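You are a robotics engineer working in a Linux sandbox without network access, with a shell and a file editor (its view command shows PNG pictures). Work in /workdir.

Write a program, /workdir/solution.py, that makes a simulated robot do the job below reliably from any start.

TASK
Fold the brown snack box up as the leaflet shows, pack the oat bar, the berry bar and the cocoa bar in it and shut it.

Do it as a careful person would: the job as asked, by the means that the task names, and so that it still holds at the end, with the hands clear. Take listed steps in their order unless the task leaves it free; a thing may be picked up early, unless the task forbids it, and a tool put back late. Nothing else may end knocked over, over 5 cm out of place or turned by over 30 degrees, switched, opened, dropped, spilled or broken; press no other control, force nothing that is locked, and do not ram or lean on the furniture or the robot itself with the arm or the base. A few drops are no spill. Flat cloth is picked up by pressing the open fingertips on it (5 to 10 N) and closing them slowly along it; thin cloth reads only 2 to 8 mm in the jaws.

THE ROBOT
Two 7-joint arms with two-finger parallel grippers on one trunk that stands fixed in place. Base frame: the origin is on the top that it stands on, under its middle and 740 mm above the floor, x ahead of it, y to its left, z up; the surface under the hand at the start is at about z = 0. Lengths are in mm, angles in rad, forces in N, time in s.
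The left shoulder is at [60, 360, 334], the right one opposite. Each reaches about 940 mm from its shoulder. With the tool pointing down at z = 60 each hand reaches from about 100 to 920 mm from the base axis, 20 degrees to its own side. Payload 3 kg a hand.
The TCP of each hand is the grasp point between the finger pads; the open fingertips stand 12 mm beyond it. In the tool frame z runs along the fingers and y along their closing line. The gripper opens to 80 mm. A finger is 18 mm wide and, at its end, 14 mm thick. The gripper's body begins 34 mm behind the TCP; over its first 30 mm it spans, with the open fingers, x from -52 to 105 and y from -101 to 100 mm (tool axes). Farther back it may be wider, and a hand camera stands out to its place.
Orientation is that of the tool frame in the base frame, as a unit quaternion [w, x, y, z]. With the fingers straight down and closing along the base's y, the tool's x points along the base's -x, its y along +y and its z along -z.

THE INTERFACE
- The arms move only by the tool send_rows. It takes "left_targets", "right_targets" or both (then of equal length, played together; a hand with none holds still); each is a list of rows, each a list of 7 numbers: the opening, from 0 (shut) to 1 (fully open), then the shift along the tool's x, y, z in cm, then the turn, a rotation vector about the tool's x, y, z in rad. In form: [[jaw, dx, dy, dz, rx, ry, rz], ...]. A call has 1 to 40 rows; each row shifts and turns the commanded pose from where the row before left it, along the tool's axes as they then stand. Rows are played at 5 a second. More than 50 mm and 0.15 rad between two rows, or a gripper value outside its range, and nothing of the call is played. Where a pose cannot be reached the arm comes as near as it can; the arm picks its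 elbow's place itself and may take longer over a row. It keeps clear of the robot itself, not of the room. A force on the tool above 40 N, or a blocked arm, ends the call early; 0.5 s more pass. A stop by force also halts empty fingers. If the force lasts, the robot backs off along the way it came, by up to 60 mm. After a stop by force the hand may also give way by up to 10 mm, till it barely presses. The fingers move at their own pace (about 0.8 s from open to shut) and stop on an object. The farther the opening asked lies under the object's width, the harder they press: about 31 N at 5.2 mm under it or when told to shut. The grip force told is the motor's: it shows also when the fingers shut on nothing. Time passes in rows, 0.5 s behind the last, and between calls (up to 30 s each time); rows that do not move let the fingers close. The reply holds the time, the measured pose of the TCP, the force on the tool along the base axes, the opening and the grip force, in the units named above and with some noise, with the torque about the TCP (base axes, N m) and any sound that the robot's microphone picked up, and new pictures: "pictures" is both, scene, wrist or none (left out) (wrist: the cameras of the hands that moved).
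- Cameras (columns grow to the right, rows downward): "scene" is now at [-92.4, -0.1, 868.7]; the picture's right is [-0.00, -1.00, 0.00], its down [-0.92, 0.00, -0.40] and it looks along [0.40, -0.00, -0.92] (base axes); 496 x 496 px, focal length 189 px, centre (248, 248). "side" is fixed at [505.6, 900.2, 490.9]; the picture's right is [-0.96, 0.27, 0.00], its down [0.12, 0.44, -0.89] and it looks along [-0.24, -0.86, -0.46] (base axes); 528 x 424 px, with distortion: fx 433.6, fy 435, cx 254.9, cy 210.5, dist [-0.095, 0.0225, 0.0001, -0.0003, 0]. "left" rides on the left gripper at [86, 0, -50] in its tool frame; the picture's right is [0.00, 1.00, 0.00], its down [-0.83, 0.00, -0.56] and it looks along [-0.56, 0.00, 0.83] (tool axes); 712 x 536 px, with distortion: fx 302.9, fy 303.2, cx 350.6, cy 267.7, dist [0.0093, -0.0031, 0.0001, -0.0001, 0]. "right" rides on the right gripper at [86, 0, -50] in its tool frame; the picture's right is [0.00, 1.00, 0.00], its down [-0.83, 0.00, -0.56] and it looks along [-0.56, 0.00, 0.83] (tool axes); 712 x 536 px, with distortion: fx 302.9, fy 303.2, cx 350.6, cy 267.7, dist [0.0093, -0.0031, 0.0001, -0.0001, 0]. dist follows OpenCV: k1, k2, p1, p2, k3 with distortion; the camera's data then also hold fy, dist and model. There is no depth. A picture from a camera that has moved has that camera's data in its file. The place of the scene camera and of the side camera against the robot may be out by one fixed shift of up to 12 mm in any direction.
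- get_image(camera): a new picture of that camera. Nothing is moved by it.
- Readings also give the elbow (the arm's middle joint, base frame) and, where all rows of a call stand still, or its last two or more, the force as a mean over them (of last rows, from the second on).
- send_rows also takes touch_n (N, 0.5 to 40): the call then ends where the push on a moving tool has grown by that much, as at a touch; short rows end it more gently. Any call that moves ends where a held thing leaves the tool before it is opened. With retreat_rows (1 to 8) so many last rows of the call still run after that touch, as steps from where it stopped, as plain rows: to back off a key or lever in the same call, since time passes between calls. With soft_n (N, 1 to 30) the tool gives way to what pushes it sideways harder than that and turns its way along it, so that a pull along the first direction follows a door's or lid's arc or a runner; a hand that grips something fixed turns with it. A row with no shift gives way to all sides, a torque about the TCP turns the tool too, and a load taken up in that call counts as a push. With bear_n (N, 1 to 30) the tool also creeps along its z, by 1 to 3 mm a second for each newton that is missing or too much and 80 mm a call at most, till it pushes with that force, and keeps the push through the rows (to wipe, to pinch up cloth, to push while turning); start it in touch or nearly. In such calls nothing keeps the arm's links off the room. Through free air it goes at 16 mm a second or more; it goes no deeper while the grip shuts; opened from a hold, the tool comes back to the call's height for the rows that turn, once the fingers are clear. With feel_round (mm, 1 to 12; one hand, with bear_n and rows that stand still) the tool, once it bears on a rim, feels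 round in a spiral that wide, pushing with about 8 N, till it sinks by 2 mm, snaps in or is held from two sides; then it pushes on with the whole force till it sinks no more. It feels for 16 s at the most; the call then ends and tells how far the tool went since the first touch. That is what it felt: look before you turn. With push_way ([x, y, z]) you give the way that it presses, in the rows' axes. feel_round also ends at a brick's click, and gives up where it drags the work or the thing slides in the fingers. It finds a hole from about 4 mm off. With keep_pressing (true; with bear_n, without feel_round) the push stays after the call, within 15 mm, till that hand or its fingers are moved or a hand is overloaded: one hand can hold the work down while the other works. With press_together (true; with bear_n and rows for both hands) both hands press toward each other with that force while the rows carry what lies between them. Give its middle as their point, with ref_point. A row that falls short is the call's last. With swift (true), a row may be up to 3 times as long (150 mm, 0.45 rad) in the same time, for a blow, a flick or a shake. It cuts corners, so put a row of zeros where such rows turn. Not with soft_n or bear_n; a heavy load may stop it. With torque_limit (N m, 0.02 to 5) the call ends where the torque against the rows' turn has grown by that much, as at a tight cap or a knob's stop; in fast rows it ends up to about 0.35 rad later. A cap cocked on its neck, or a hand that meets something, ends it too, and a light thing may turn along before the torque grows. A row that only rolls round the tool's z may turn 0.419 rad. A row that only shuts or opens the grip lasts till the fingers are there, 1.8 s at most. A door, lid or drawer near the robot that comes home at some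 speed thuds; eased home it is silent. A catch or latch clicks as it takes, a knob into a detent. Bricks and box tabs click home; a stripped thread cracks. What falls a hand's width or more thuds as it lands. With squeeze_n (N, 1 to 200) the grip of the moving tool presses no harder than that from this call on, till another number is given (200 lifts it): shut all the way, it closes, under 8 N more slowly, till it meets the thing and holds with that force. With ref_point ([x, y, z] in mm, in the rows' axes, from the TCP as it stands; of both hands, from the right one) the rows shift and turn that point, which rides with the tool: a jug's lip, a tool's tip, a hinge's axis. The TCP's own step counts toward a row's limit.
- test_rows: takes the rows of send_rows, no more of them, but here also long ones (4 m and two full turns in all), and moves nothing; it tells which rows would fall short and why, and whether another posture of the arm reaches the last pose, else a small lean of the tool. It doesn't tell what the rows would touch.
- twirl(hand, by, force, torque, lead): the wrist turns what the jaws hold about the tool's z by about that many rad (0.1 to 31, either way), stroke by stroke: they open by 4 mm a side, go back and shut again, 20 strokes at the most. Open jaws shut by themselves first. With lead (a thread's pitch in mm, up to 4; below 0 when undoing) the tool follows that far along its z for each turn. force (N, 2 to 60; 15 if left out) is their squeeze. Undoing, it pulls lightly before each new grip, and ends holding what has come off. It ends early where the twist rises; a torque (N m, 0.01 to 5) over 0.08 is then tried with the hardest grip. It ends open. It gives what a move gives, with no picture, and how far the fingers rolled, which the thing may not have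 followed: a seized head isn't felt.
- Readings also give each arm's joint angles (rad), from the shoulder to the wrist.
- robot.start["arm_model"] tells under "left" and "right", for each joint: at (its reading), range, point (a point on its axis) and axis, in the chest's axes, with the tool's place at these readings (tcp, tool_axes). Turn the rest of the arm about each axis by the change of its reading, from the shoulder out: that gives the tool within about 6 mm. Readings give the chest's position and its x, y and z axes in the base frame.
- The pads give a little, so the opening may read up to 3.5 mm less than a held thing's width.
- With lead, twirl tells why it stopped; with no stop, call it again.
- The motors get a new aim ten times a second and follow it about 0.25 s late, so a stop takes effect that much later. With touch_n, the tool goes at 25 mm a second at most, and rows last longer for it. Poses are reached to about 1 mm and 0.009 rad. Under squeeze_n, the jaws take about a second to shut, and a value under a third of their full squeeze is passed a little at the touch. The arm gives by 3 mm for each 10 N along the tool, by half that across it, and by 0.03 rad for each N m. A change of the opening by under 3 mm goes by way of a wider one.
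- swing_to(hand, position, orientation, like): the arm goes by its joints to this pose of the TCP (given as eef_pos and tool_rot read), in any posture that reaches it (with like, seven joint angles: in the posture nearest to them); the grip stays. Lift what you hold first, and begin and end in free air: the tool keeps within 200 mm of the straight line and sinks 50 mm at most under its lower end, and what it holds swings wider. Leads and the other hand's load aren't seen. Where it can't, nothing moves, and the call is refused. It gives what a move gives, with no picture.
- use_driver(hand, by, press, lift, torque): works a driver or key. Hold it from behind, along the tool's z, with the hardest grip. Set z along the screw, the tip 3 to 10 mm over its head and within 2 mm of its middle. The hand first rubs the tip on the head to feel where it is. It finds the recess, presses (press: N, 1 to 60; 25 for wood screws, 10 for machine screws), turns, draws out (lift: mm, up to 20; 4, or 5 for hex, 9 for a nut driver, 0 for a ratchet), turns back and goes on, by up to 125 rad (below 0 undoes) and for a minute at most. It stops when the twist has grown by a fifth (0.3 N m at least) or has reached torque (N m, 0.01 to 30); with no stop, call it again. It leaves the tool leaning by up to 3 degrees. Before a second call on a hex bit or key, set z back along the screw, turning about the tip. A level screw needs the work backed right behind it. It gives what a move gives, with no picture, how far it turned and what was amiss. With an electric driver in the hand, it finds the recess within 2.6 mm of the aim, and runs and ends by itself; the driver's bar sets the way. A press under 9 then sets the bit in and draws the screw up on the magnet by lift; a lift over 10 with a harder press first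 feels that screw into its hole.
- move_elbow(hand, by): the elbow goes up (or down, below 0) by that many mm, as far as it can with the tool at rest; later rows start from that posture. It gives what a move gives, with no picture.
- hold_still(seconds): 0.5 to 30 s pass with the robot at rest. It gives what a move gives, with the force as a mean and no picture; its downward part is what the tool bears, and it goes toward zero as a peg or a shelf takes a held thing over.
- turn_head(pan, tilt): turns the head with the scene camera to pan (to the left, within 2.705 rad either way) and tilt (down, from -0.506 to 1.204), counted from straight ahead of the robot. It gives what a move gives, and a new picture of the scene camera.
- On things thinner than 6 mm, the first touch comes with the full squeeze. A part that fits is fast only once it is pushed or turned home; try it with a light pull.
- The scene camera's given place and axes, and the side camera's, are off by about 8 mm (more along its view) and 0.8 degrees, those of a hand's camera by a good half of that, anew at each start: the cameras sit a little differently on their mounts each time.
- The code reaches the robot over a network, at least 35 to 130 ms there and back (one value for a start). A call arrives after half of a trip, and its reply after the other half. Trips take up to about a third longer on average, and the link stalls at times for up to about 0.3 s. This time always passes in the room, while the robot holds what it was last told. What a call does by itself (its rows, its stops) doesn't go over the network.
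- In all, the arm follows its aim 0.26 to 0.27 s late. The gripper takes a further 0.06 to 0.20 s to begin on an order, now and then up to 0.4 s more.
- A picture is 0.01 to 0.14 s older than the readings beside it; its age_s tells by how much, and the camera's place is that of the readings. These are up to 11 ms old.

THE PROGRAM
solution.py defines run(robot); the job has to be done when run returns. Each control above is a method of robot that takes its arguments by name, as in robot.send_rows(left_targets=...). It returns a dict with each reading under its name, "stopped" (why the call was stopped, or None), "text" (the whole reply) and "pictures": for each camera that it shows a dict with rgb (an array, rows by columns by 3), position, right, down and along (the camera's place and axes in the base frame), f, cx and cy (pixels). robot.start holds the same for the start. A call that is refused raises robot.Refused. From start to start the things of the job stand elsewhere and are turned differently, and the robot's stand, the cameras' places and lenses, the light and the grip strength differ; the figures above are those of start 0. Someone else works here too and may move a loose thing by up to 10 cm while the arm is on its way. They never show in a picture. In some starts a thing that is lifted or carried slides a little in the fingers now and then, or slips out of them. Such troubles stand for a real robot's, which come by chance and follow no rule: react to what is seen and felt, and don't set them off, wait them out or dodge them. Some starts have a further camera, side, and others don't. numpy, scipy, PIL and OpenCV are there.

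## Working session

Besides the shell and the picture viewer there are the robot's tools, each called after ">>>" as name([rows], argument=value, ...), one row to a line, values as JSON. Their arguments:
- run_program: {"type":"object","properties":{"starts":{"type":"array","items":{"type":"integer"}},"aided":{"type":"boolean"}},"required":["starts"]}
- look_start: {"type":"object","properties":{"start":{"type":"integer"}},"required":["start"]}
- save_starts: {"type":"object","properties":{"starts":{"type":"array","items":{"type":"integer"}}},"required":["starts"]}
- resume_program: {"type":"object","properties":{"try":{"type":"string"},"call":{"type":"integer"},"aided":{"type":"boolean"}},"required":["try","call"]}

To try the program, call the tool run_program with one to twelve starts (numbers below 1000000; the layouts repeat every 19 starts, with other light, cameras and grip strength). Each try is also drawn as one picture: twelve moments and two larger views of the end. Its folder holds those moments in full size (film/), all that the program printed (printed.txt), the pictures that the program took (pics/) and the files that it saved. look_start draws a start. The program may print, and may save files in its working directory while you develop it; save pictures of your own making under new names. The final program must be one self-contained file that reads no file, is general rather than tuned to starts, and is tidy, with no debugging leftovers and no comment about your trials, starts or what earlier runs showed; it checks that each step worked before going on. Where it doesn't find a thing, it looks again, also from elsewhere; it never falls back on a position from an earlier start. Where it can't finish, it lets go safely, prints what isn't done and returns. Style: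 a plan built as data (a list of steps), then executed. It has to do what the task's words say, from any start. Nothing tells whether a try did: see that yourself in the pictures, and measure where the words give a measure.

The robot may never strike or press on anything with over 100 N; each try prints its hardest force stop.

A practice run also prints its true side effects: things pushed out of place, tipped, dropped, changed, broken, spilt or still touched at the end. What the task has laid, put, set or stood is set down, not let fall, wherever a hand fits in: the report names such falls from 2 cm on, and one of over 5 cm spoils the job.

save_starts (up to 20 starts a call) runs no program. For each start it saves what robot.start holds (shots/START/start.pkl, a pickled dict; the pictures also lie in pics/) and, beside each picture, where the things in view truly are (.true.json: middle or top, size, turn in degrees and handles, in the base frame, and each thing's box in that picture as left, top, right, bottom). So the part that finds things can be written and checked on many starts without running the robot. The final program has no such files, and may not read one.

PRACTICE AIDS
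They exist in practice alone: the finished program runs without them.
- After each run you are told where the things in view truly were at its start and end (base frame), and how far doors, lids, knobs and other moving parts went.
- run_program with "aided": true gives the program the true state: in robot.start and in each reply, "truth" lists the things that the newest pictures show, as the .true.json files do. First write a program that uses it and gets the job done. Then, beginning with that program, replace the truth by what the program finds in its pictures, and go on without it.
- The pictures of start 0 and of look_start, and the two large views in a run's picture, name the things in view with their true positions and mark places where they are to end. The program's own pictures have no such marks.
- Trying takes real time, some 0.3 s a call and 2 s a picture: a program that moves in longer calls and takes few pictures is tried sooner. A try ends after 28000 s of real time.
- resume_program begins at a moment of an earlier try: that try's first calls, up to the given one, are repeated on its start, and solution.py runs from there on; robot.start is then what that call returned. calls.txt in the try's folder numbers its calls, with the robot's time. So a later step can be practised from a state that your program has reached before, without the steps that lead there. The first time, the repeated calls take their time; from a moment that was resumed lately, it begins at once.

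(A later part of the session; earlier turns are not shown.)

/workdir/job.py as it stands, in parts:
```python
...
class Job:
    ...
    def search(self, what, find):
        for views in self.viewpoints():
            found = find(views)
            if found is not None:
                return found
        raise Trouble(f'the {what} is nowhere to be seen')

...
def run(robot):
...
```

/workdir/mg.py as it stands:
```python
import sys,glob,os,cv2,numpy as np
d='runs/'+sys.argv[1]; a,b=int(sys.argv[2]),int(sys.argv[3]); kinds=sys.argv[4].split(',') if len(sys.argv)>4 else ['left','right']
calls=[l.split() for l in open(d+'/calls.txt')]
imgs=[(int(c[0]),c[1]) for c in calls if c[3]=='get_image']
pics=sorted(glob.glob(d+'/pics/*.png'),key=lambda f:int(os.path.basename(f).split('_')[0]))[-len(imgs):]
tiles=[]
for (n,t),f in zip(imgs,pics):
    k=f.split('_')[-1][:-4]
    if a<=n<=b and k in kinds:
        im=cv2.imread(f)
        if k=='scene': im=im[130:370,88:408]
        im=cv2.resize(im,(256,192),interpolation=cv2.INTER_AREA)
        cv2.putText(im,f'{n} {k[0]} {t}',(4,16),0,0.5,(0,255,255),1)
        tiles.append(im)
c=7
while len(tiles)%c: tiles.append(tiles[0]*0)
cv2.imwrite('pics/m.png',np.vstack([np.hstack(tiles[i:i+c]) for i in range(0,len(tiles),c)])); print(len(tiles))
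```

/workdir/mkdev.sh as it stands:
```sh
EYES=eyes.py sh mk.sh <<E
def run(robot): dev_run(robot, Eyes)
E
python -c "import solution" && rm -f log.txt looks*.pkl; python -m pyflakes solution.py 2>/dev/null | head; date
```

View /workdir/pics/end115.png

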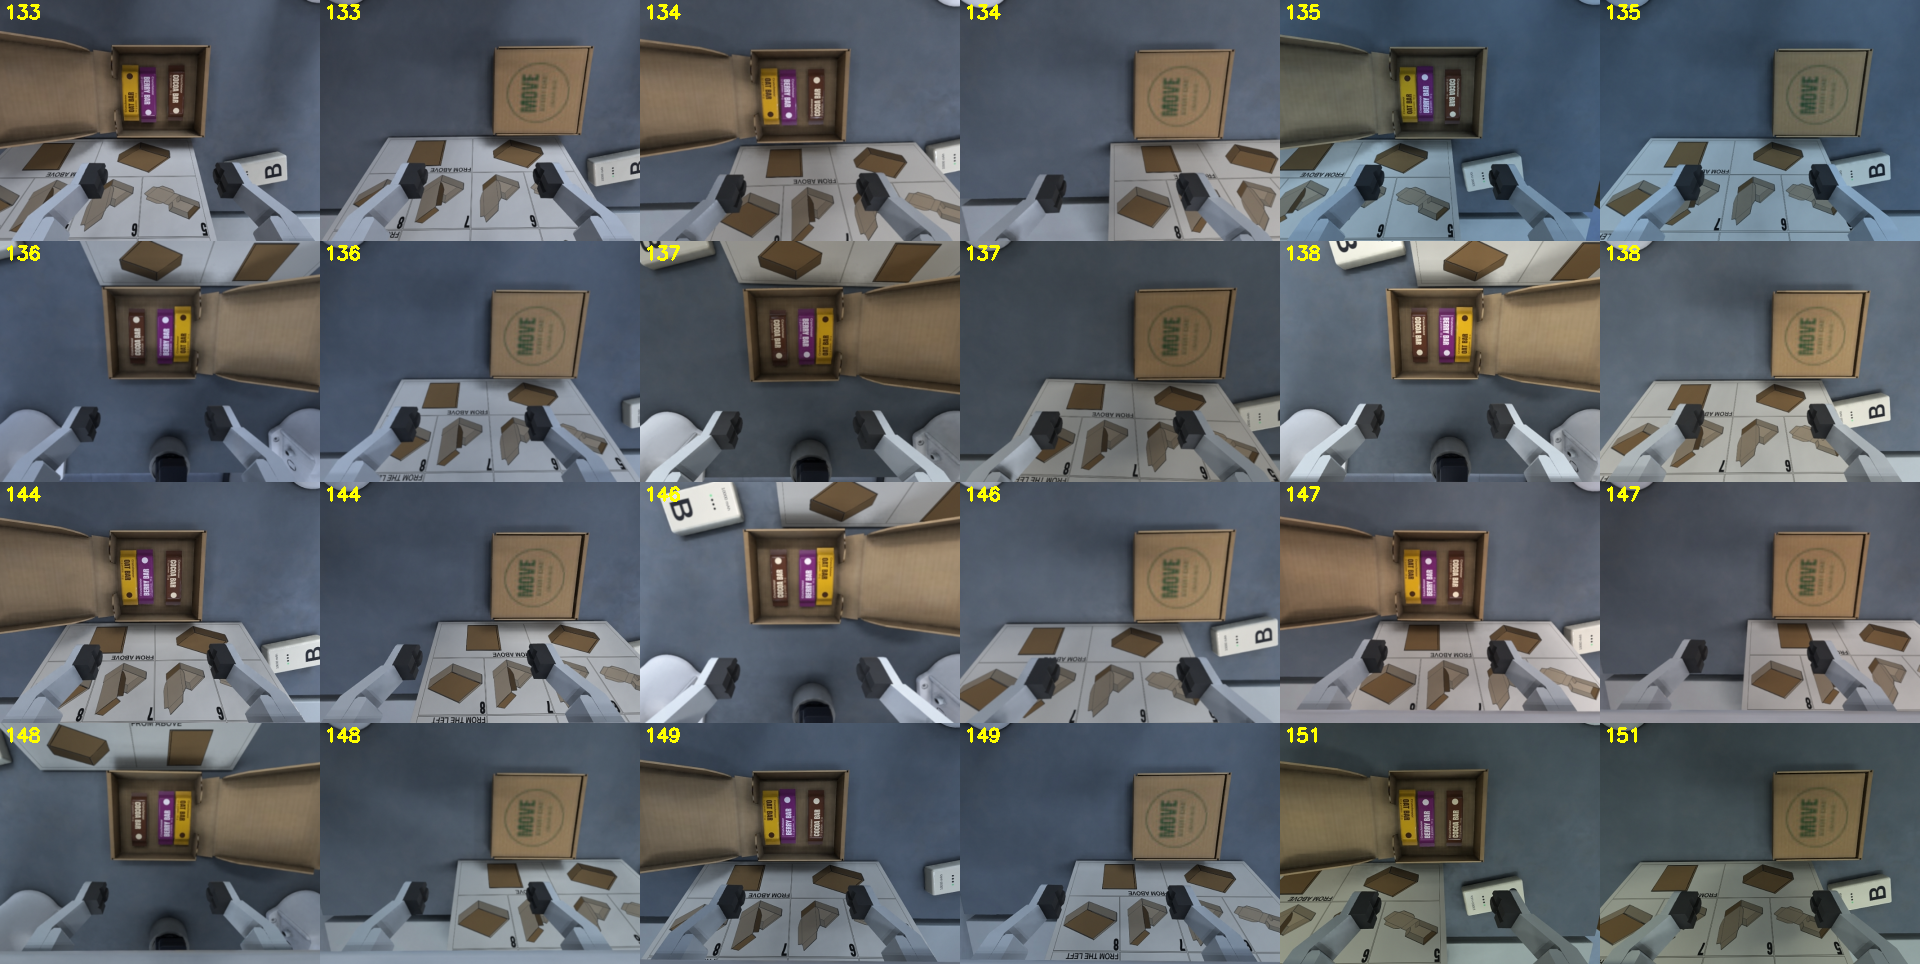

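```bash
cd /workdir; cat > slips.py <<'E'
import sys,glob,os,cv2,numpy as np,re
for d in sorted(glob.glob('runs/114_start*')+glob.glob('runs/115_start*')):
    calls=[l.split() for l in open(d+'/calls.txt')]
    s=''.join({'get_image':'g','send_rows':'r','swing_to':'s','hold_still':'h'}[c[3]] for c in calls)
    t=[float(c[1]) for c in calls]
    hs=[(k+1,round(t[k]-t[k-1],1),s[max(0,k-12):k+4]) for k in range(len(s)) if s[k]=='h']
    odd=[h for h in hs if re.search('s[^h]{0,7}h',h[2]) or re.search('g[^h]{0,4}h',h[2])]
    print(d[-8:],len(hs),odd)
E
python slips.py; grep -h -i "was stopped" runs/11[123]_start*/log.txt | cut -c1-260 | head -30
```

```text
start120 13 [(66, 1.6, 'gggrssrgrrrrhrrs'), (227, 1.6, 'ggrssggrrrrrhrrr'), (306, 1.6, 'rssssggrrrrrhrrr'), (432, 10.6, 'rrrrrgrsgrrrhrrr')]
start121 12 [(217, 1.6, 'ggrssggrrrrrhrrr'), (239, 1.6, 'srsssggrrrrrhrrr'), (277, 1.5, 'rsrssggrrrrrhrrr'), (300, 1.6, 'rssssggrrrrrhrrr'), (409, 10.5, 'grrrrrgsgrrrhrrr')]
start122 12 [(188, 1.6, 'ggrssggrrrrrhrrr'), (369, 10.6, 'grrrrrgsgrrrhrrr')]
start123 12 [(190, 1.6, 'ggrssggrrrrrhrrr'), (212, 1.6, 'srsssggrrrrrhrrr'), (382, 10.7, 'rrrrrgrsgrrrhrrr')]
start124 13 [(222, 1.6, 'ggrssggrrrrrhrrr'), (309, 1.6, 'rssssggrrrrrhrrr'), (443, 10.6, 'grrrrrgsgrrrhrrr')]
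start126 12 [(244, 1.6, 'rsrssggrrrrrhrrr'), (378, 10.5, 'grrrrrgsgrrrhrrr')]
start128 13 [(248, 1.6, 'rssrsggrrrrrhrrr'), (327, 1.6, 'rssssggrrrrrhrrr'), (436, 10.5, 'rrrrrggsgrrrhrrr'), (618, 1.5, 'sgggrsgrrrrshrsr')]
start129 12 [(241, 1.7, 'rssrsggrrrrrhrrr'), (263, 1.7, 'srsssggrrrrrhrrr'), (324, 1.6, 'rssssggrrrrrhrrr'), (422, 10.7, 'grrrrrgsgrrrhrrr')]
start130 12 [(378, 1.6, 'grsssggrrrrrhrrr'), (415, 1.6, 'rsrssggrrrrrhrrr'), (438, 1.6, 'rssssggrrrrrhrrr'), (549, 10.6, 'grrrrrgsgrrrhrrr')]
start131 13 [(220, 1.6, 'ggrssggrrrrrhrrr'), (251, 1.6, 'grsssggrrrrrhrrr'), (312, 1.7, 'rssssggrrrrrhrrr'), (443, 10.7, 'grrrrrgsgrrrhrrr')]
start132 12 [(186, 1.5, 'ggrssggrrrrrhrrr'), (367, 10.6, 'grrrrrgsgrrrhrrr')]
start133 12 [(295, 1.5, 'ggrssggrrrrrhrrr'), (317, 1.6, 'srsssggrrrrrhrrr'), (477, 10.6, 'rrrrggrsgrrrhrrr')]
start134 14 [(266, 1.7, 'rsrssggrrrrrhrrr'), (289, 1.6, 'rssssggrrrrrhrrr'), (414, 10.6, 'grrrrrgsgrrrhrrr'), (670, 1.6, 'gsgggrsgrrrrhrrs')]
start135 13 [(221, 1.6, 'ggrssggrrrrrhrrr'), (243, 1.6, 'srsssggrrrrrhrrr'), (281, 1.6, 'rsrssggrrrrrhrrr'), (304, 1.6, 'rssssggrrrrrhrrr'), (412, 10.8, 'grrrrrgsgrrrhrrr'), (529, 10.6, 'rrrrrsggrrrrhrrs'), (605, 1.6, 'rgsgggrsgrrrhrrs')]
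start136 13 [(271, 1.6, 'rsrssggrrrrrhrrr'), (430, 10.5, 'rrrrrggsgrrrhrrr')]
start137 14 [(176, 1.6, 'ggrssggrrrrrhrrr'), (383, 10.6, 'grrrrrgsgrrrhrrr'), (606, 1.6, 'sgsgggrsgrrrhrrs')]
start138 13 [(238, 1.6, 'srsrsggrrrrrhrrr'), (299, 1.5, 'rsrssggrrrrrhrrr'), (446, 10.6, 'grrrrrgsgrrrhrrr')]
start144 12 [(374, 10.6, 'rrrrggrsgrrrhrrr')]
start146 12 [(180, 1.8, 'ggrssggrrrrrhrrr'), (241, 1.6, 'rsrssggrrrrrhrrr'), (382, 10.7, 'grrrrrgsgrrrhrrr')]
start147 12 [(235, 1.6, 'srsrsggrrrrrhrrr'), (259, 1.5, 'srsssggrrrrrhrrr'), (315, 1.5, 'rssssggrrrrrhrrr'), (422, 10.5, 'grrrrrgsgrrrhrrr')]
start148 12 [(223, 1.6, 'ggrssggrrrrrhrrr'), (245, 1.6, 'srsssggrrrrrhrrr'), (284, 1.6, 'rsrssggrrrrrhrrr'), (307, 1.5, 'rssssggrrrrrhrrr'), (442, 10.5, 'grrrrrgsgrrrhrrr')]
start149 12 [(306, 1.6, 'ggrssggrrrrrhrrr'), (328, 1.6, 'srsssggrrrrrhrrr'), (503, 10.5, 'grrrrrgsgrrrhrrr')]
start151 12 [(219, 1.6, 'srsrsggrrrrrhrrr'), (241, 1.5, 'srsssggrrrrrhrrr'), (279, 1.5, 'rsrssggrrrrrhrrr'), (303, 1.6, 'rssssggrrrrrhrrr'), (409, 10.5, 'grrrrrgsgrrrhrrr')]
 197  353.3 !! TROUBLE the left hand was stopped: stopped in row 18 (right hand): the force on the tool passed its limit at 40 N (the readings are from after the stop); the commanded pose is now the measured one
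 317  491.6 !! TROUBLE the left hand was stopped: stopped in row 1 (right hand): the force on the tool passed its limit at 40 N (the readings are from after the stop); the commanded pose is now the measured one
 164  284.8 !! TROUBLE the right hand was stopped: stopped in row 5 (right hand): the force on the tool passed its limit at 40 N (the readings are from after the stop); the commanded pose is now the measured one
 380  634.6 !! TROUBLE the right hand was stopped: stopped in row 1 (left hand): the held thing left the tool; the commanded pose is now the measured one
 635 1047.0 !! TROUBLE the left hand was stopped: stopped in row 4 (left hand): the held thing left the tool; the commanded pose is now the measured one
 647 1113.8 !! TROUBLE the right hand was stopped: stopped in row 8 (right hand): the held thing left the tool; the commanded pose is now the measured one
 184  317.6 !! TROUBLE the left hand was stopped: stopped in row 19 (right hand): the force on the tool passed its limit at 40 N (the readings are from after the stop); the commanded pose is now the measured one
 655 1071.8 !! TROUBLE the right hand was stopped: stopped in row 9 (right hand): the held thing left the tool; the commanded pose is now the measured one
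 124  199.3 !! TROUBLE the right hand was stopped: stopped in row 3 (right hand): the held thing left the tool; the commanded pose is now the measured one
 168  300.2 !! TROUBLE the left hand was stopped: stopped in row 13 (right hand): the force on the tool passed its limit at 40 N (the readings are from after the stop); the commanded pose is now the measured one
 667 1115.8 !! TROUBLE the right hand was stopped: stopped in row 2 (right hand): the force on the tool passed its limit at 40 N (the readings are from after the stop); the commanded pose is now the measured one
 690 1154.1 !! TROUBLE the right hand was stopped: stopped in row 7 (right hand): the force on the tool passed its limit at 40 N (the readings are from after the stop); the commanded pose is now the measured one
 149  273.9 !! TROUBLE the left hand was stopped: stopped in row 17 (right hand): the force on the tool passed its limit at 40 N (the readings are from after the stop); the commanded pose is now the measured one
 183  321.6 !! TROUBLE the left hand was stopped: stopped in row 18 (right hand): the force on the tool passed its limit at 40 N (the readings are from after the stop); the commanded pose is now the measured one
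  87  146.0 !! TROUBLE the right hand was stopped: stopped in row 3 (right hand): the held thing left the tool; the commanded pose is now the measured one
 522  864.3 !! TROUBLE the right arm was stopped: stopped (right hand): the force on the tool passed its limit at 40 N (the readings are from after the stop); the commanded pose is now the measured one
  91  135.1 !! TROUBLE the right hand was stopped: stopped in row 3 (right hand): the held thing left the tool; the commanded pose is now the measured one
 184  263.1 !! TROUBLE the right arm was stopped: stopped (right hand): the held thing left the tool; the commanded pose is now the measured one
 467  751.4 !! TROUBLE the right hand was stopped: stopped in row 1 (left hand): the held thing left the tool; the commanded pose is now the measured one
  93  140.1 !! TROUBLE the right arm was stopped: stopped (right hand): the held thing left the tool; the commanded pose is now the measured one
 126  191.1 !! TROUBLE the right arm was stopped: stopped (right hand): the held thing left the tool; the commanded pose is now the measured one
 647 1099.0 !! TROUBLE the left hand was stopped: stopped in row 4 (left hand): the held thing left the tool; the commanded pose is now the measured one
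 199  327.2 !! TROUBLE the left hand was stopped: stopped in row 9 (right hand): the force on the tool passed its limit at 40 N (the readings are from after the stop); the commanded pose is now the measured one
 250  406.5 !! TROUBLE the left hand was stopped: stopped in row 17 (right hand): the force on the tool passed its limit at 40 N (the readings are from after the stop); the commanded pose is now the measured one
 186  323.8 !! TROUBLE the left hand was stopped: stopped in row 19 (right hand): the force on the tool passed its limit at 40 N (the readings are from after the stop); the commanded pose is now the measured one
 347  573.7 !! TROUBLE the left hand was stopped: stopped in row 1 (right hand): the force on the tool passed its limit at 40 N (the readings are from after the stop); the commanded pose is now the measured one
 618  920.0 !! TROUBLE the right hand was stopped: stopped in row 8 (left hand): the force on the tool passed its limit at 40 N (the readings are from after the stop); the commanded pose is now the measured one
 295  495.9 !! TROUBLE the left hand was stopped: stopped in row 1 (right hand): the force on the tool passed its limit at 40 N (the readings are from after the stop); the commanded pose is now the measured one
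 208  366.5 !! TROUBLE the left hand was stopped: stopped in row 18 (right hand): the force on the tool passed its limit at 40 N (the readings are from after the stop); the commanded pose is now the measured one
```

```bash
cd /workdir; cat dbg.py; cat lv.sh; cat mk.sh
```

```text
import time,pickle,os,functools
np.set_printoptions(suppress=True,precision=1,linewidth=200)
NAMES={'left side':'side+','right side':'side-','left front ear':'front ear+','right front ear':'front ear-','left back ear':'back ear+','right back ear':'back ear-','front wall':'front','wall top':'top','inner wall':'inner','back wall':'back','lid':'lid','lid flap':'flap','left lid wing':'wing+','right lid wing':'wing-'}
LOG=open('log.txt','w'); REC=open('looks00.pkl','wb'); T0=time.time(); STATE={'n':0,'clock':0,'step':'','truth':None}
def log(*a): print(f"{STATE['n']:4d} {STATE['clock']:6.1f}",*a,file=LOG,flush=True)
def short(b): return f"({b.xy[0]:.1f},{b.xy[1]:.1f},{b.yaw:.1f}) "+' '.join(f"{n.replace('front ear','fe').replace('back ear','be')}={a:.0f}" for n,a in b.angles.items() if abs(a)>1.5)
class Truth:
    def __init__(s): s.box=Box(); s.easel=None; s.bars={}; s.things={}; s.seen=set()
    def note(s,truth):
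        piv=[]; box=s.box=s.box.folded({}); tilt=0; s.seen=set()
        for t in truth or []:
            n=t['name'].replace('brown snack box','').strip(); s.seen.add(NAMES.get(n,n))
            if n=='leaflet': s.easel=(np.array(t['centre'][:2]),t['yaw']+90)
            if n=='': box.yaw=(t['yaw']+360)%360-180; tilt=t['tilt']; box.angles['floor']=tilt; box.xy=np.array(t['centre'][:2])+91.5*(1-cos(tilt))*box.R[:2,1]; piv.append((vec(0,0,0),t['centre']))
            if n in NAMES: box.angles[NAMES[n]]=t['now']
            if n.endswith(' bar'): s.bars[n[:-4]]=(Place(*t['centre'][:2],max(0,t['foot_top_z'][0]),t['yaw']),t['tilt'])
            if n=='battery pack' and t['centre'][0]<600: s.things[n]=(rot(Z,t['yaw']),vec(*t['centre']),vec(*t['size'])/2); s.bars['battery']=(Place(*t['centre'][:2],0,t['yaw']+90),0)
        if piv and tilt<1:
            T=Box(angles=box.angles).placements()
            for t in truth:
                n=NAMES.get(t['name'].replace('brown snack box','').strip())
                if n in ('side+','side-','front','back','lid','flap','top','inner') and (n in ('side+','side-','front','back') or abs(t['pivot'][2])<3):
                    R,o=T[n]; piv.append((o+R@vec(*PANELS[n][1],1.5),t['pivot']))
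            if len(piv)>3:
                a=np.array([p[0][:2] for p in piv]); b=np.array([p[1][:2] for p in piv]); za=(a-a.mean(0))@[1,1j]; zb=(b-b.mean(0))@[1,1j]
                yaw=np.degrees(np.angle((zb*za.conj()).sum()))
                if abs(yaw-box.yaw)<0.7: box.yaw=yaw; box.xy=b.mean(0)-rot(Z,yaw)[:2,:2]@a.mean(0)
TRUTH=Truth()
def plain(x):
    if isinstance(x,Box): return {'xy':x.xy,'yaw':x.yaw,'angles':dict(x.angles)}
    if isinstance(x,Place): return tuple(x)
    return x
class Loud:
    def __init__(s,r): s.r=r; s.start=r.start; s.Refused=r.Refused; s.job=None; s.shots=0; TRUTH.note(r.start.get('truth'))
    def __getattr__(s,n):
        def f(**k):
            STATE['n']+=1
            try: r=getattr(s.r,n)(**k)
            except s.r.Refused as e: STATE['n']-=1; log('  REFUSED',n,str(e)[:200]); raise
            STATE['clock']=r.get('clock',STATE['clock'])
            if n=='get_image':
                TRUTH.note(r.get('truth')); p=dict(r['pictures'][k['camera']]); p['rgb']=cv2.imencode('.png',p['rgb'])[1]; s.shots+=1
                r['pictures'][k['camera']]['id']=s.shots
                pickle.dump(('shot',s.shots,k['camera'],p,{a:b for a,b in {**s.job.arms.reply,**r}.items() if a not in('pictures','text','arm_model')}),REC); REC.flush()
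                return r
            h=k.get('hand') or ('left' if 'left_targets' in k else 'right' if 'right_targets' in k else None)
            extra=[l[:220] for l in r['text'].split('\n') if l.strip() and not l.startswith(('left_','right_','left joints','right joints','clock','chest','head','stops so far','hardest')) and 'changed by as much' not in l]
            if h:
                b=s.job.box; log('    ',n[:5],h[0],b.local(vec(*r[h+'_eef_pos'])),'F',vec(*r[h+'_contact_force'])@b.R,'w',r[h+'_width'],*[f'{a}={v}' for a,v in k.items() if a in('bear_n','touch_n','squeeze_n')],*([f"| hold {vec(*r[OTHER[h]+'_contact_force'])@b.R} dq {np.abs(np.array(r[OTHER[h]+'_joint angles'])-s.job.arms.joints(OTHER[h])).max():.3f}"] if OTHER[h] in s.job.arms.engaged else []),*extra)
                q={x:vec(*r[x+'_joint angles'])[None] for x in OTHER}; P,g=s.job.room.gaps(h,q[h],r[h+'_width']/80,False); g['apart']=arms_apart(P,spheres(OTHER[h],q[OTHER[h]],r[OTHER[h]+'_width']/80)[0])
                g={a:round(v[0]) for a,v in g.items() if v[0]<6 and a in('joints','mast','itself','wall','easel','apart') and not(a=='easel' and 'leaf' in STATE['step'])}
                if g or 'leant' in r['text']: log('     TIGHT',g,q[h][0].round(2).tolist())
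            if n=='swing_to' and np.abs(np.array(r[h+'_joint angles'])-k['like']).max()>0.15: log('     swing off',(np.array(r[h+'_joint angles'])-k['like']).round(2).tolist())
            return r
        return f
def why(room,t):
    g=room.gaps(t.way.hand,t.Q,t.way.jaw,False)[1]; g['box']=g['box'][:2]
    if isinstance(t.way.detail,Box): return t.way.hand[0]+f' at {room.box.local(t.way.poses[1][0])} to '+short(t.way.detail)
    return t.way.hand[0]+str(np.round(np.hstack([np.ravel(d) for d in (t.way.detail if isinstance(t.way.detail,tuple) else [t.way.detail or 0])])).astype(int).tolist()).replace(' ','')+''.join(f' {k[:2]}{v.min():.0f}' for k,v in g.items() if v.min()<22)
class TrueEyes:
    def __init__(s,arms): s.arms=arms
    def take(s,*cams):
        out=[]
        for c in cams:
            r=s.arms.robot.get_image(camera=c); out.append({'id':r['pictures'][c].get('id'),'camera':c,'seen':set(TRUTH.seen)})
        return out
    def has(s,views,n): return any(n in v['seen'] for v in views)
    def find_leaflet(s,views): return TRUTH.easel if s.has(views,'leaflet') else None
    def fit_box(s,views,box,panels=(),expected=None): return TRUTH.box.folded({}) if views else None
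    find_box=fit_box
    def calibrate(s,views,box): return box
    def find_bar(s,views,name): return TRUTH.bars[name][0] if s.has(views,name+' bar') or name=='battery' else None
    def find_wall(s,views): return TRUTH.things['battery pack'][1][1]-962
    def on_table(s,P): return np.abs(P[...,1]-s.table_end-610)<600
    def bare(s,views,P): return (block_gap(P[...,None,:],0,TRUTH.things.values())>5)&s.on_table(P)
    mounts=slack=table=table_end=None
    find_thing=find_bar
    def find_table(s,views): return s.find_wall(views)+32
def recorded(E):
    for name in ('find_leaflet','fit_box','find_box','calibrate','find_thing','find_table'):
        def wrapped(s,views,*a,_f=getattr(E,name),_n=name,**kw):
            t=time.time(); out=res=_f(s,views,*a,**kw); share=None
            if _n=='fit_box': share,out=res
            _n={'find_thing':'find_bar','find_table':'find_wall'}.get(_n,_n); ids=[v['id'] if isinstance(v,dict) else v.picture.get('id') for v in views]
            pickle.dump(('call',_n,ids,[plain(x) for x in a],plain(out),{'box':plain(TRUTH.box),'easel':TRUTH.easel,'bars':{n:(tuple(p),t) for n,(p,t) in TRUTH.bars.items()}},STATE['step'],STATE['n']),REC); REC.flush()
            T=TRUTH.box; e=''
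            if isinstance(out,Box): e=f"err {T.local(np.r_[out.xy,0])[:2]} {out.yaw-T.yaw:.1f} "+' '.join(f'{n}{out.angles[n]-T.angles[n]:+.0f}' for n in PANELS if abs(out.angles[n]-T.angles[n])>5)
            elif _n=='find_bar' and out and a[0] in TRUTH.bars: p=TRUTH.bars[a[0]][0]; e=f"err {(vec(*out[:3])-p[:3])@rot(Z,p.yaw)} {wrap(out.yaw-p.yaw,180):.1f}"
            elif _n=='find_leaflet' and out and TRUTH.easel: e=f"err {out[0]-TRUTH.easel[0]} {out[1]-TRUTH.easel[1]:.1f}"
            elif out is None: e='true '+short(T) if 'box' in _n else ''
            if _n!='find_box' or out is None or STATE.get('fit') is not out: log('  ',_n,ids,a[0] if _n=='find_bar' else '',short(out) if isinstance(out,Box) else np.array(out) if isinstance(out,Place) else out,e,'' if share is None else '[%.2f]'%share,f'{time.time()-t:.1f}s')
            if _n=='calibrate': pickle.dump(s.mounts,open('mounts.pkl','wb')); log('     ',s.mounts)
            STATE['fit']=out
            return res
        setattr(E,name,wrapped)
    return E
def watch():
    begin,carry_out=Arms.begin,Job.carry_out
    def b(s,t): log('   begin',round(t.room),why(s.room,t)); return begin(s,t)
    Arms.begin=b
    init=Trouble.__init__
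    def ti(s,m): log('!! TROUBLE',m); print(f"   ! {STATE['n']} {STATE['step']}: {m[:110]}"); init(s,m)
    Trouble.__init__=ti
    def c(s,step):
        global REC; k=(PLAN+TIDYING+LEAVING).index(step); REC=open(f'looks{k:02d}.pkl','ab'); STATE['step']=f"{k} {step.action.__name__}{''.join(' '+str(a) for a in step.arguments[:1])}"
        pickle.dump({'box':plain(s.box),'true':plain(TRUTH.box),'easel':s.room.easel,'home':s.leaflet_home,'wall':s.room.wall,'things':TRUTH.things,'bars':{n:tuple(p) for n,p in s.places.items()},'offsets':(s.eyes.mounts,s.eyes.slack,s.eyes.table,s.eyes.table_end),'clicks':s.arms.clicks,'n':STATE['n'],'clock':STATE['clock']},open(f'state{k}.pkl','wb'))
        log('== STEP',STATE['step'],f'real {time.time()-T0:.0f} cpu {time.process_time():.0f}'); return carry_out(s,step)
    Job.carry_out=c
def dev_run(robot,eyes=None,first=0,last=99,state=None):
    global Eyes
    Eyes=recorded(eyes or TrueEyes); watch(); loud=Loud(robot); job=loud.job=Job(loud)
    if state:
        s=pickle.load(open(state,'rb')); job.room.box=Box(**s['box']); TRUTH.box=Box(**s['true']); job.room.easel=s['easel']; job.leaflet_home=s['home']; STATE['n']=s['n']; job.room.wall=s['wall']; TRUTH.things=s['things']
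        for n,p in s['bars'].items(): job.note(n,Place(*p))
        e=job.eyes; e.mounts,e.slack,e.table,e.table_end=s['offsets']; e.offsets=dict(e.mounts); job.arms.clicks=s['clicks']
    for k,step in enumerate(PLAN+TIDYING+LEAVING):
        if first<=k<=last:
            reason=job.carry_out(step)
            if reason: print('FAILED',k,step.words,reason); break
    log('== END'); print('end',STATE['n'],round(STATE['clock']),'s; real',round(time.time()-T0),'cpu',round(time.process_time()),short(job.box))
    return job
def trace(*words):
    mv=Arms.move
    def move(s,hand,*p,**k):
        r=mv(s,hand,*p,**k)
        if any(w in STATE['step'] for w in words) and p and hand not in s.engaged and (s.engaged or 'shut' in STATE['step']): s.robot.get_image(camera=hand); log('        ',short(TRUTH.box))
        return r
    Arms.move=move
# lv.sh RUN FROM TO : compact log between call numbers
awk -v a=$2 -v b=$3 '$1>=a && $1<=b' runs/$1/log.txt | grep -v "swing off" | sed -E 's/side\+=[0-9]+ side-=[0-9]+ //; s/stopped in row/STOP/; s/\(the readings.*//; s/the force on the tool//; s/send_ //; s/ +/ /g; s/front ear/fe/g; s/back ear/be/g' | cut -c1-${4:-200}
cat core.py arms.py ways.py $EYES job.py dbg.py > solution.py; cat >> solution.py
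```

```bash
cd /workdir; for f in $(grep -l "passed its limit" runs/11[123]_start*/log.txt); do grep -n "TROUBLE.*passed its limit" $f | cut -d: -f1 | while read n; do echo "--- $f $(head -$n $f | grep STEP | tail -1 | cut -c1-50)"; head -$n $f | grep "begin" | tail -2 | cut -c1-100; head -$((n-1)) $f | tail -3 | sed -E 's/\(the readings.*//; s/the force on the tool//; s/send_ //; s/ +/ /g' | cut -c1-190; done; done
```

```text
--- runs/111_start101/log.txt  187  333.3 == STEP 8 fold_ear front ear- real 483
 187  333.3    begin 30 l[180,12]
 189  340.0    begin 29 r[50,50,0,0]
 195 347.6 r [49.9 50.5 15.2] F [ 2.3 -2.1 12.1] w 79.7
 196 349.0 l [-121.2 133.5 28.4] F [ 0.7 0.2 -1.2] w 0.0 | hold [ 2.5 -2.8 12. ] dq 0.000
 197 353.3 l [-45.8 104.4 29.6] F [0.4 0.5 1.5] w 0.0 | hold [0.5 0.1 1.8] dq 0.004 stopped in row 18 (right hand): passed its limit at 40 N 
--- runs/111_start88/log.txt  294  461.8 == STEP 12 raise_front real 661 cpu 48
 303  472.1    begin 23 l[-12,0]
 305  475.4    begin 21 r[0,-58,-90,0] jo21 bo11
 315 488.9 l [ 12.7 199.6 13.5] F [ 2. 10.4 4.6] w 0.0 bear_n=12 | hold [-5.5 -4.6 25.6] dq 0.002
 316 490.7 l [ 12.1 191.9 48.1] F [0.3 6.6 1.3] w 0.0 bear_n=12 | hold [-4.4 -5.2 24.3] dq 0.002
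 317 491.6 l [ 12. 194.9 48.6] F [ 0.7 -0.5 -0.5] w 0.0 | hold [-0.2 0. -0.7] dq 0.006 stopped in row 1 (right hand): passed its limit at 40 N 
--- runs/111_start90/log.txt  146  259.4 == STEP 7 fold_side side- real 400 cpu
 155  273.2    begin 25 l[-65,0]
 158  277.8    begin 25 r[60,60,0,0]
 162 281.8 fit_box [42, 43] (209.8,-34.5,-89.8) side+=78 err [-0.2 -0.6] -0.0 [1.00] 0.1s
 163 283.4 r [60.8 60. 21.9] F [0.3 0.2 0.8] w 79.7
 164 284.8 r [60.7 59.6 15.4] F [ 0.2 -0.4 -1.3] w 79.7 bear_n=7 stopped in row 5 (right hand): passed its limit at 40 N 
--- runs/111_start96/log.txt  172  297.2 == STEP 8 fold_ear front ear- real 456
 172  297.2    begin 16 l[150,0] ea16
 174  303.2    begin 13 r[50,0,0,0] jo13
 182 312.1 r [49. 1.1 15.3] F [ 3. -2.7 16.1] w 79.3
 183 313.4 l [-125.1 133.4 27.1] F [-0.1 0.3 0.7] w 0.0 | hold [ 4.6 -2. 16.6] dq 0.000
 184 317.6 l [-53.1 114.4 28.4] F [-0.7 0.5 1.6] w 0.0 | hold [0.1 0.7 1.6] dq 0.009 stopped in row 19 (right hand): passed its limit at 40 N 
--- runs/111_start98/log.txt  158  281.3 == STEP 8 fold_ear front ear- real 424
 158  281.3    begin 19 l[210,12] bo19
 160  288.2    begin 24 r[50,115,0,0]
 166 295.6 r [ 51.3 114.5 15.2] F [ 2.8 -2.8 12.3] w 80.1
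 167 297.0 l [-118.5 136. 27.6] F [ 0.3 0.3 -0.5] w 0.0 | hold [ 2.6 -3.6 12.5] dq 0.000
 168 300.2 l [-60.1 119.5 29.4] F [-0.6 0.5 0.5] w 0.0 | hold [ 0.5 -2.3 7.5] dq 0.007 stopped in row 13 (right hand): passed its limit at 40 N 
--- runs/112_start100/log.txt  659 1104.4 == STEP 20 pack cocoa real 1458 cpu 75
 633 1068.2    begin 17 r[337,387,0,180,0]
 663 1107.4    begin 22 r[534,-466,0,330,0] ah2
 665 1114.4 swing r [ 220.3 -500.7 183.8] F [1.1 1.9 6.5] w 51.6
 666 1114.4 find_bar [135] cocoa [ 535.2 -467. 0. 149.7] err [-1. -0.6 0. ] -0.3 0.4s
 667 1115.8 r [ 224.1 -502.1 178. ] F [ 0.1 -0.5 0.6] w 51.6 stopped in row 2 (right hand): passed its limit at 40 N 
--- runs/112_start100/log.txt  659 1104.4 == STEP 20 pack cocoa real 1458 cpu 75
 663 1107.4    begin 22 r[534,-466,0,330,0] ah2
 675 1126.6    begin 22 r[534,-466,0,330,0] ah2 ea22
 689 1148.5 fit_box [142, 143] (156.4,133.1,11.5) side+=87 side-=84 fe+=82 fe-=83 be+=86 be-=84 front=87 top=77 inner=82 back=33 flap=60 wing+=89 wing-=90 err [-1.9 -1.5] 0.5 side--5 front e
 689 1148.5 find_box [142, 143] None true (158.0,135.0,11.0) side+=90 side-=89 fe+=90 fe-=90 be+=85 be-=84 front=89 top=82 inner=97 back=35 flap=58 wing+=94 wing-=93 3.5s
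 690 1154.1 r [-0.2 37.7 96.5] F [ 0.4 1. -0.4] w 35.9 stopped in row 7 (right hand): passed its limit at 40 N 
--- runs/112_start103/log.txt  139  254.9 == STEP 8 fold_ear front ear- real 454
 139  254.9    begin 16 l[150,0] ea16
 141  261.0    begin 13 r[50,0,0,0] jo13
 147 268.5 r [48.7 -0.5 15.2] F [ 2.7 -2.3 12.6] w 79.7
 148 269.9 l [-124.1 131.6 27.9] F [-1. -1.1 -0.8] w 0.0 | hold [ 3.7 -2.6 12.6] dq 0.001
 149 273.9 l [-58.7 120.1 28. ] F [ 0.5 -0.3 0.1] w 0.0 | hold [0.6 0.2 0.5] dq 0.005 stopped in row 17 (right hand): passed its limit at 40 N 
--- runs/112_start104/log.txt  173  303.0 == STEP 8 fold_ear front ear- real 555
 173  303.0    begin 23 l[180,12]
 175  309.0    begin 28 r[50,50,0,0]
 181 316.1 r [50.4 49.8 15. ] F [ 3.2 -2. 12.5] w 80.2
 182 317.5 l [-121.7 133.7 28.2] F [ 0.3 0.8 -0.2] w 0.2 | hold [ 3.8 -2.3 12.8] dq 0.000
 183 321.6 l [-49. 107.4 30.5] F [0.2 0.3 1. ] w 0.2 | hold [-1.1 0.7 0.3] dq 0.004 stopped in row 18 (right hand): passed its limit at 40 N 
--- runs/112_start108/log.txt  506  834.4 == STEP 18 pack oat real 1149 cpu 57
 506  834.4    begin 37 r[-89,-50,90,45,1]
 520  858.8    begin 7 r[362,393,0,-2,-18]
 522 864.3 swing r [222. 10.2 283.1] F [-3.6 -1.9 7.9] w 50.7 stopped (right hand): passed its limit at 40 N 
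 522 864.3 TIGHT {'easel': 6} [0.79, 0.4, 0.04, 1.65, -0.45, 1.34, -0.94]
 522 864.3 swing off [-0.43, -0.78, -0.02, 0.81, -0.04, 0.28, 0.73]
--- runs/113_start112/log.txt  169  282.0 == STEP 7 fold_side side- real 528 cpu
 178  296.2    begin 25 l[-65,0]
 180  300.1    begin 25 r[60,60,0,0]
 197 324.0 r [61.2 59.8 15.1] F [ 4.1 -2.3 16.7] w 79.7
 198 324.8 r [61.2 59.8 15.2] F [ 5.4 -1. 15.8] w 79.7
 199 327.2 l [-93.3 66.4 54.3] F [-1.2 0.4 -1.8] w 0.2 | hold [0.6 0. 4.1] dq 0.009 stopped in row 9 (right hand): passed its limit at 40 N 
--- runs/113_start112/log.txt  240  387.6 == STEP 8 fold_ear front ear- real 718
 240  387.6    begin 30 l[180,12]
 242  393.8    begin 29 r[50,50,0,0]
 248 401.1 r [49.7 50.1 15. ] F [ 3. -1.6 12.1] w 79.8
 249 402.5 l [-121.2 133.6 27.5] F [ 0.7 -0.2 0.9] w 0.1 | hold [ 3.5 -1.2 12.3] dq 0.002
 250 406.5 l [-48.6 109.1 30.1] F [ 0.1 -0.1 1.2] w 0.1 | hold [ 0.8 -0.6 5.7] dq 0.003 stopped in row 17 (right hand): passed its limit at 40 N 
--- runs/113_start113/log.txt  176  305.4 == STEP 8 fold_ear front ear- real 541
 176  305.4    begin 14 l[150,0] ea14
 178  311.1    begin 12 r[50,0,0,0] jo12
 184 318.2 r [49.4 -0.9 15.2] F [ 2.9 -1.1 13.4] w 79.7
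 185 319.6 l [-125.8 130.3 29.8] F [-0.1 0.8 0.2] w 0.2 | hold [ 2.9 -1.3 12.8] dq 0.002
 186 323.8 l [-50.7 113.2 27.5] F [0.2 0.6 0.2] w 0.2 | hold [ 4.9 0.6 19.1] dq 0.002 stopped in row 19 (right hand): passed its limit at 40 N 
--- runs/113_start113/log.txt  322  540.4 == STEP 12 raise_front real 905 cpu 53
 333  554.6    begin 24 l[-12,0]
 335  557.9    begin 21 r[0,-58,-90,0] jo21 bo10
 345 571.0 l [ 13.4 199.9 13.6] F [0.8 9.8 5.8] w 0.0 bear_n=12 | hold [-3.4 -4.4 25.3] dq 0.000
 346 572.8 l [ 13.3 192.2 48.5] F [0.9 5.7 0.3] w 0.0 bear_n=12 | hold [-3.3 -4.6 24.2] dq 0.002
 347 573.7 l [ 13.2 195.4 49.1] F [-0.7 0.4 0.2] w 0.0 | hold [-0.2 -0.4 0.2] dq 0.004 stopped in row 1 (right hand): passed its limit at 40 N 
--- runs/113_start116/log.txt  582  865.9 == STEP 16 fold_on_lid wing+ real 1448
 591  878.6    begin 32 l[-55,-225,0,-15] bo15
 599  890.7    begin 32 r[-270,1]
 616 917.1 r [ 110.4 -271.1 34.9] F [6.3 0.6 0.8] w 0.4 bear_n=17 | hold [-4.9 3.4 25.5] dq 0.000
 617 917.9 l [ -62. -227.1 16.8] F [-6.1 2.2 15.2] w 79.7
 618 920.0 r [ 86.2 -271.1 46.9] F [ 2.4 -0.5 -0.7] w 0.4 | hold [-2. -0.7 1.9] dq 0.012 stopped in row 8 (left hand): passed its limit at 40 N 
--- runs/113_start117/log.txt  271  464.6 == STEP 12 raise_front real 818 cpu 45
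 280  474.8    begin 23 l[-12,0]
 282  478.7    begin 21 r[0,-58,-90,0] jo21 bo11
 293 493.3 l [ 12.5 199.9 13.6] F [ 1.5 11.7 8.1] w 0.0 bear_n=12 | hold [-4.3 -5. 26.1] dq 0.000
 294 495.1 l [ 12.2 192.4 47.5] F [-0.9 7. 0.8] w 0.0 bear_n=12 | hold [-4.8 -4.5 29.2] dq 0.002
 295 495.9 l [ 12.2 195.4 48.1] F [-0.2 -0.3 1.1] w 0.0 | hold [-0.7 0.6 0.7] dq 0.004 stopped in row 1 (right hand): passed its limit at 40 N 
--- runs/113_start119/log.txt  198  347.6 == STEP 8 fold_ear front ear- real 623
 198  347.6    begin 17 l[150,0] ea17
 200  353.2    begin 12 r[50,0,0,0] jo12
 206 360.9 r [50.3 -0.4 15.3] F [ 3.8 -2. 12.7] w 80.0
 207 362.4 l [-125.4 132. 28.6] F [-0.3 -0.3 -1. ] w 0.1 | hold [ 3.2 -1.8 13.8] dq 0.001
 208 366.5 l [-53.1 114.2 28.8] F [-0.4 0.7 0.8] w 0.1 | hold [1. 0.1 7. ] dq 0.003 stopped in row 18 (right hand): passed its limit at 40 N 
```

```bash
cd /workdir; python - <<'E'
import subprocess,cv2,numpy as np
rows=[]
for r,a,b in (('114_start120',52,100),('115_start134',660,700),('115_start135',596,640),('115_start137',596,640),('115_start133',50,130)):
    subprocess.run(['python','mg.py',r,str(a),str(b)]); rows.append(cv2.imread('pics/m.png')[:192])
cv2.imwrite('pics/m.png',np.vstack(rows))
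E
```

```text
14
14
14
14
28
```

View /workdir/pics/m.png

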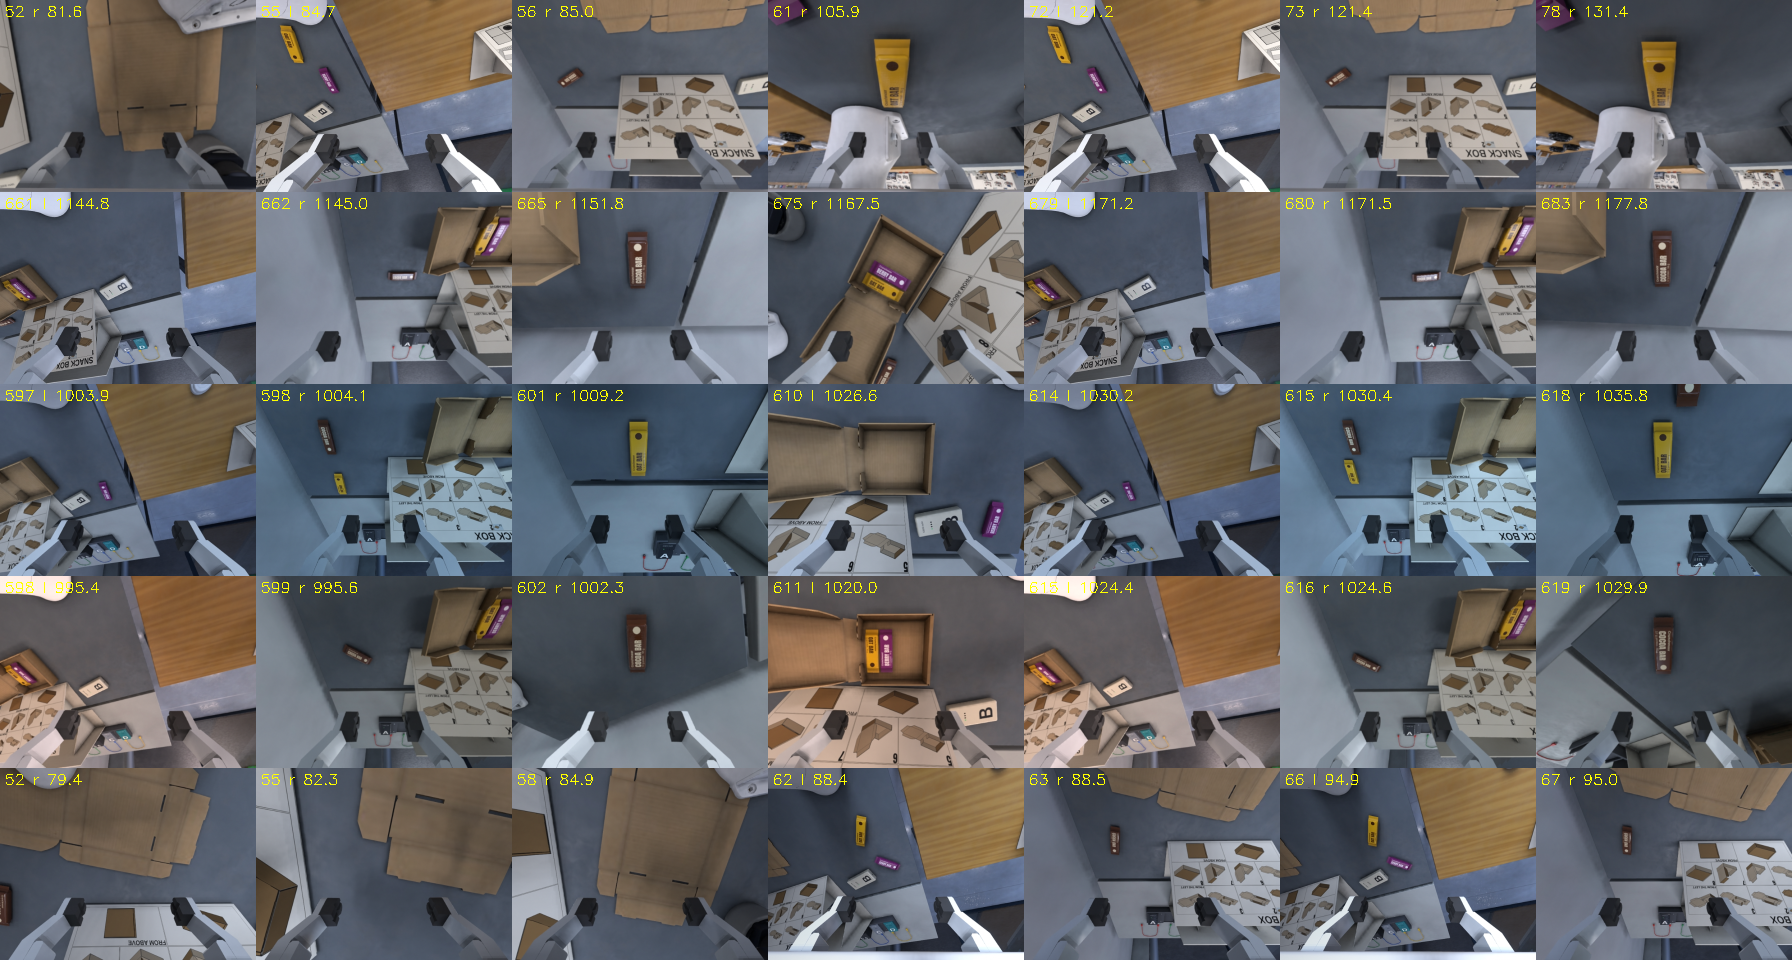

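```bash
cd /workdir; t(){ awk -v a=$2 -v b=$3 '{d=$2-p; p=$2} $1>=a&&$1<=b{printf "%s:%s %.1f | ",$1,substr($4,1,3),d} END{print ""}' runs/$1/calls.txt; }; t 115_start135 600 632; t 115_start137 601 632; t 115_start134 664 692;  t 114_start120 60 86; grep -h -B5 "not in the fingers" runs/1[01]*_start*/log.txt | cut -c1-230 | tail -30
```

```text
600:swi 2.6 | 601:get 0.1 | 602:sen 1.8 | 603:sen 2.5 | 604:sen 2.8 | 605:hol 1.6 | 606:sen 1.5 | 607:sen 1.0 | 608:swi 3.1 | 609:swi 3.0 | 610:get 0.1 | 611:get 0.2 | 612:swi 3.1 | 613:get 0.1 | 614:get 0.2 | 615:get 0.2 | 616:sen 2.8 | 617:swi 2.5 | 618:get 0.1 | 619:sen 1.8 | 620:sen 2.2 | 621:sen 1.7 | 622:sen 2.4 | 623:swi 1.7 | 624:swi 1.5 | 625:swi 1.3 | 626:swi 1.5 | 627:get 0.1 | 628:get 0.3 | 629:sen 2.4 | 630:sen 2.0 | 631:sen 1.5 | 632:sen 1.1 | 
601:swi 3.4 | 602:get 0.1 | 603:sen 1.6 | 604:sen 2.3 | 605:sen 3.2 | 606:hol 1.6 | 607:sen 1.4 | 608:sen 1.1 | 609:swi 3.4 | 610:swi 3.0 | 611:get 0.1 | 612:get 0.2 | 613:swi 3.9 | 614:get 0.1 | 615:get 0.2 | 616:get 0.2 | 617:sen 2.5 | 618:swi 2.7 | 619:get 0.1 | 620:sen 1.6 | 621:sen 2.3 | 622:sen 2.6 | 623:sen 2.2 | 624:swi 1.7 | 625:swi 1.3 | 626:swi 1.4 | 627:swi 1.5 | 628:get 0.1 | 629:get 0.2 | 630:sen 2.4 | 631:sen 1.6 | 632:sen 1.6 | 
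664:swi 3.4 | 665:get 0.1 | 666:sen 1.7 | 667:sen 2.3 | 668:sen 1.9 | 669:sen 2.0 | 670:hol 1.6 | 671:sen 1.5 | 672:sen 1.3 | 673:swi 1.3 | 674:swi 2.0 | 675:get 0.1 | 676:get 0.3 | 677:swi 3.1 | 678:get 0.1 | 679:get 0.2 | 680:get 0.3 | 681:sen 3.0 | 682:swi 3.2 | 683:get 0.1 | 684:sen 1.9 | 685:sen 2.3 | 686:sen 1.8 | 687:sen 2.5 | 688:swi 2.4 | 689:swi 1.6 | 690:swi 2.1 | 691:get 0.2 | 692:get 0.2 | 
60:sen 2.2 | 61:get 0.1 | 62:sen 1.1 | 63:sen 2.3 | 64:sen 1.8 | 65:sen 1.9 | 66:hol 1.6 | 67:sen 1.2 | 68:sen 0.9 | 69:swi 2.2 | 70:swi 2.1 | 71:get 0.1 | 72:get 0.1 | 73:get 0.2 | 74:sen 3.0 | 75:swi 2.2 | 76:swi 2.5 | 77:sen 2.2 | 78:get 0.1 | 79:sen 1.2 | 80:sen 2.2 | 81:sen 1.9 | 82:sen 1.3 | 83:swi 1.4 | 84:swi 1.4 | 85:swi 1.4 | 86:sen 1.2 | 
 586  974.5      send_ r [ 170.5 -574.5   19. ] F [ 0.5 -0.   0. ] w 0.0 squeeze_n=16
 586  974.5 !! TROUBLE the berry bar is not in the fingers
--
 559  925.6      swing r [  -6.7 -618.3  181.7] F [-1.   0.4 -0.2] w 51.6
 560  925.6    find_bar [112] oat [ 311.3 -584.3    0.    91.1] err [-0.3 -0.3  0. ] 0.1  0.3s
 561  927.6      send_ r [  -3.5 -616.7   60.5] F [-0.  -0.8  0.3] w 51.6
 562  929.6      send_ r [  -4.3 -615.8   31.3] F [ 0.2 -0.   0.2] w 51.6 touch_n=4
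 563  932.6      send_ r [  -4.6 -615.9   31.2] F [-0.5  0.2  3.6] w 0.1 squeeze_n=16
 563  932.6 !! TROUBLE the oat bar is not in the fingers
--
 516  868.3      swing l [241.9 411.7  89.1] F [ 0.3 -0.2  0.4] w 52.0
 517  868.3    find_bar [102] oat [550.  441.7   0.   60.5] err [-2.5 -0.3  0. ] 0.5  0.2s
 518  869.5      send_ l [235.7 407.   59.3] F [-0.  -0.5 -1. ] w 52.0
 519  871.6      send_ l [236.6 406.7  31.1] F [ 0.4 -0.1  1. ] w 52.0 touch_n=4
 520  874.8      send_ l [236.5 406.7  31.3] F [-0.  -0.4  0.2] w 0.3 squeeze_n=16
 520  874.8 !! TROUBLE the oat bar is not in the fingers
--
 577  968.9      swing l [238.9 578.2  88.9] F [0.6 0.8 0.8] w 52.0
 578  968.9    find_bar [111] oat [550.6 610.8   0.   90.1] err [0.8 0.4 0. ] 0.1  0.3s
 579  970.1      send_ l [236.9 577.4  59.4] F [ 0.5 -0.4 -0.2] w 52.0
 580  972.3      send_ l [236.7 577.6  31.1] F [ 0.2 -0.1  1.4] w 52.0 touch_n=4
 581  975.1      send_ l [236.6 577.9  31.2] F [-0.1 -0.3  0.5] w 0.0 squeeze_n=16
 581  975.1 !! TROUBLE the oat bar is not in the fingers
--
  41   75.3      swing l [-189.8  464.6   92.6] F [0.1 0.1 0.5] w 52.0
  42   75.3    find_bar [17] berry [326.1 365.4   0.  185.2] err [1.  0.5 0. ] 0.2  0.8s
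  43   76.8      send_ l [-189.3  465.5   63. ] F [ 0.8 -0.3  0. ] w 52.0
  44   79.1      send_ l [-189.2  464.8   21.9] F [ 0.4  0.8 -0.1] w 52.0 touch_n=4
  45   81.9      send_ l [-189.2  464.8   21.8] F [-0.1 -0.1  0.1] w 0.1 squeeze_n=16
  45   81.9 !! TROUBLE the berry bar is not in the fingers
```

```bash
cd /workdir; cmp solution.py old/c11/solution_a.py && echo "tidy copy saved"; sh mkdev.sh
```

```text
tidy copy saved
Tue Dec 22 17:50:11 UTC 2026
```

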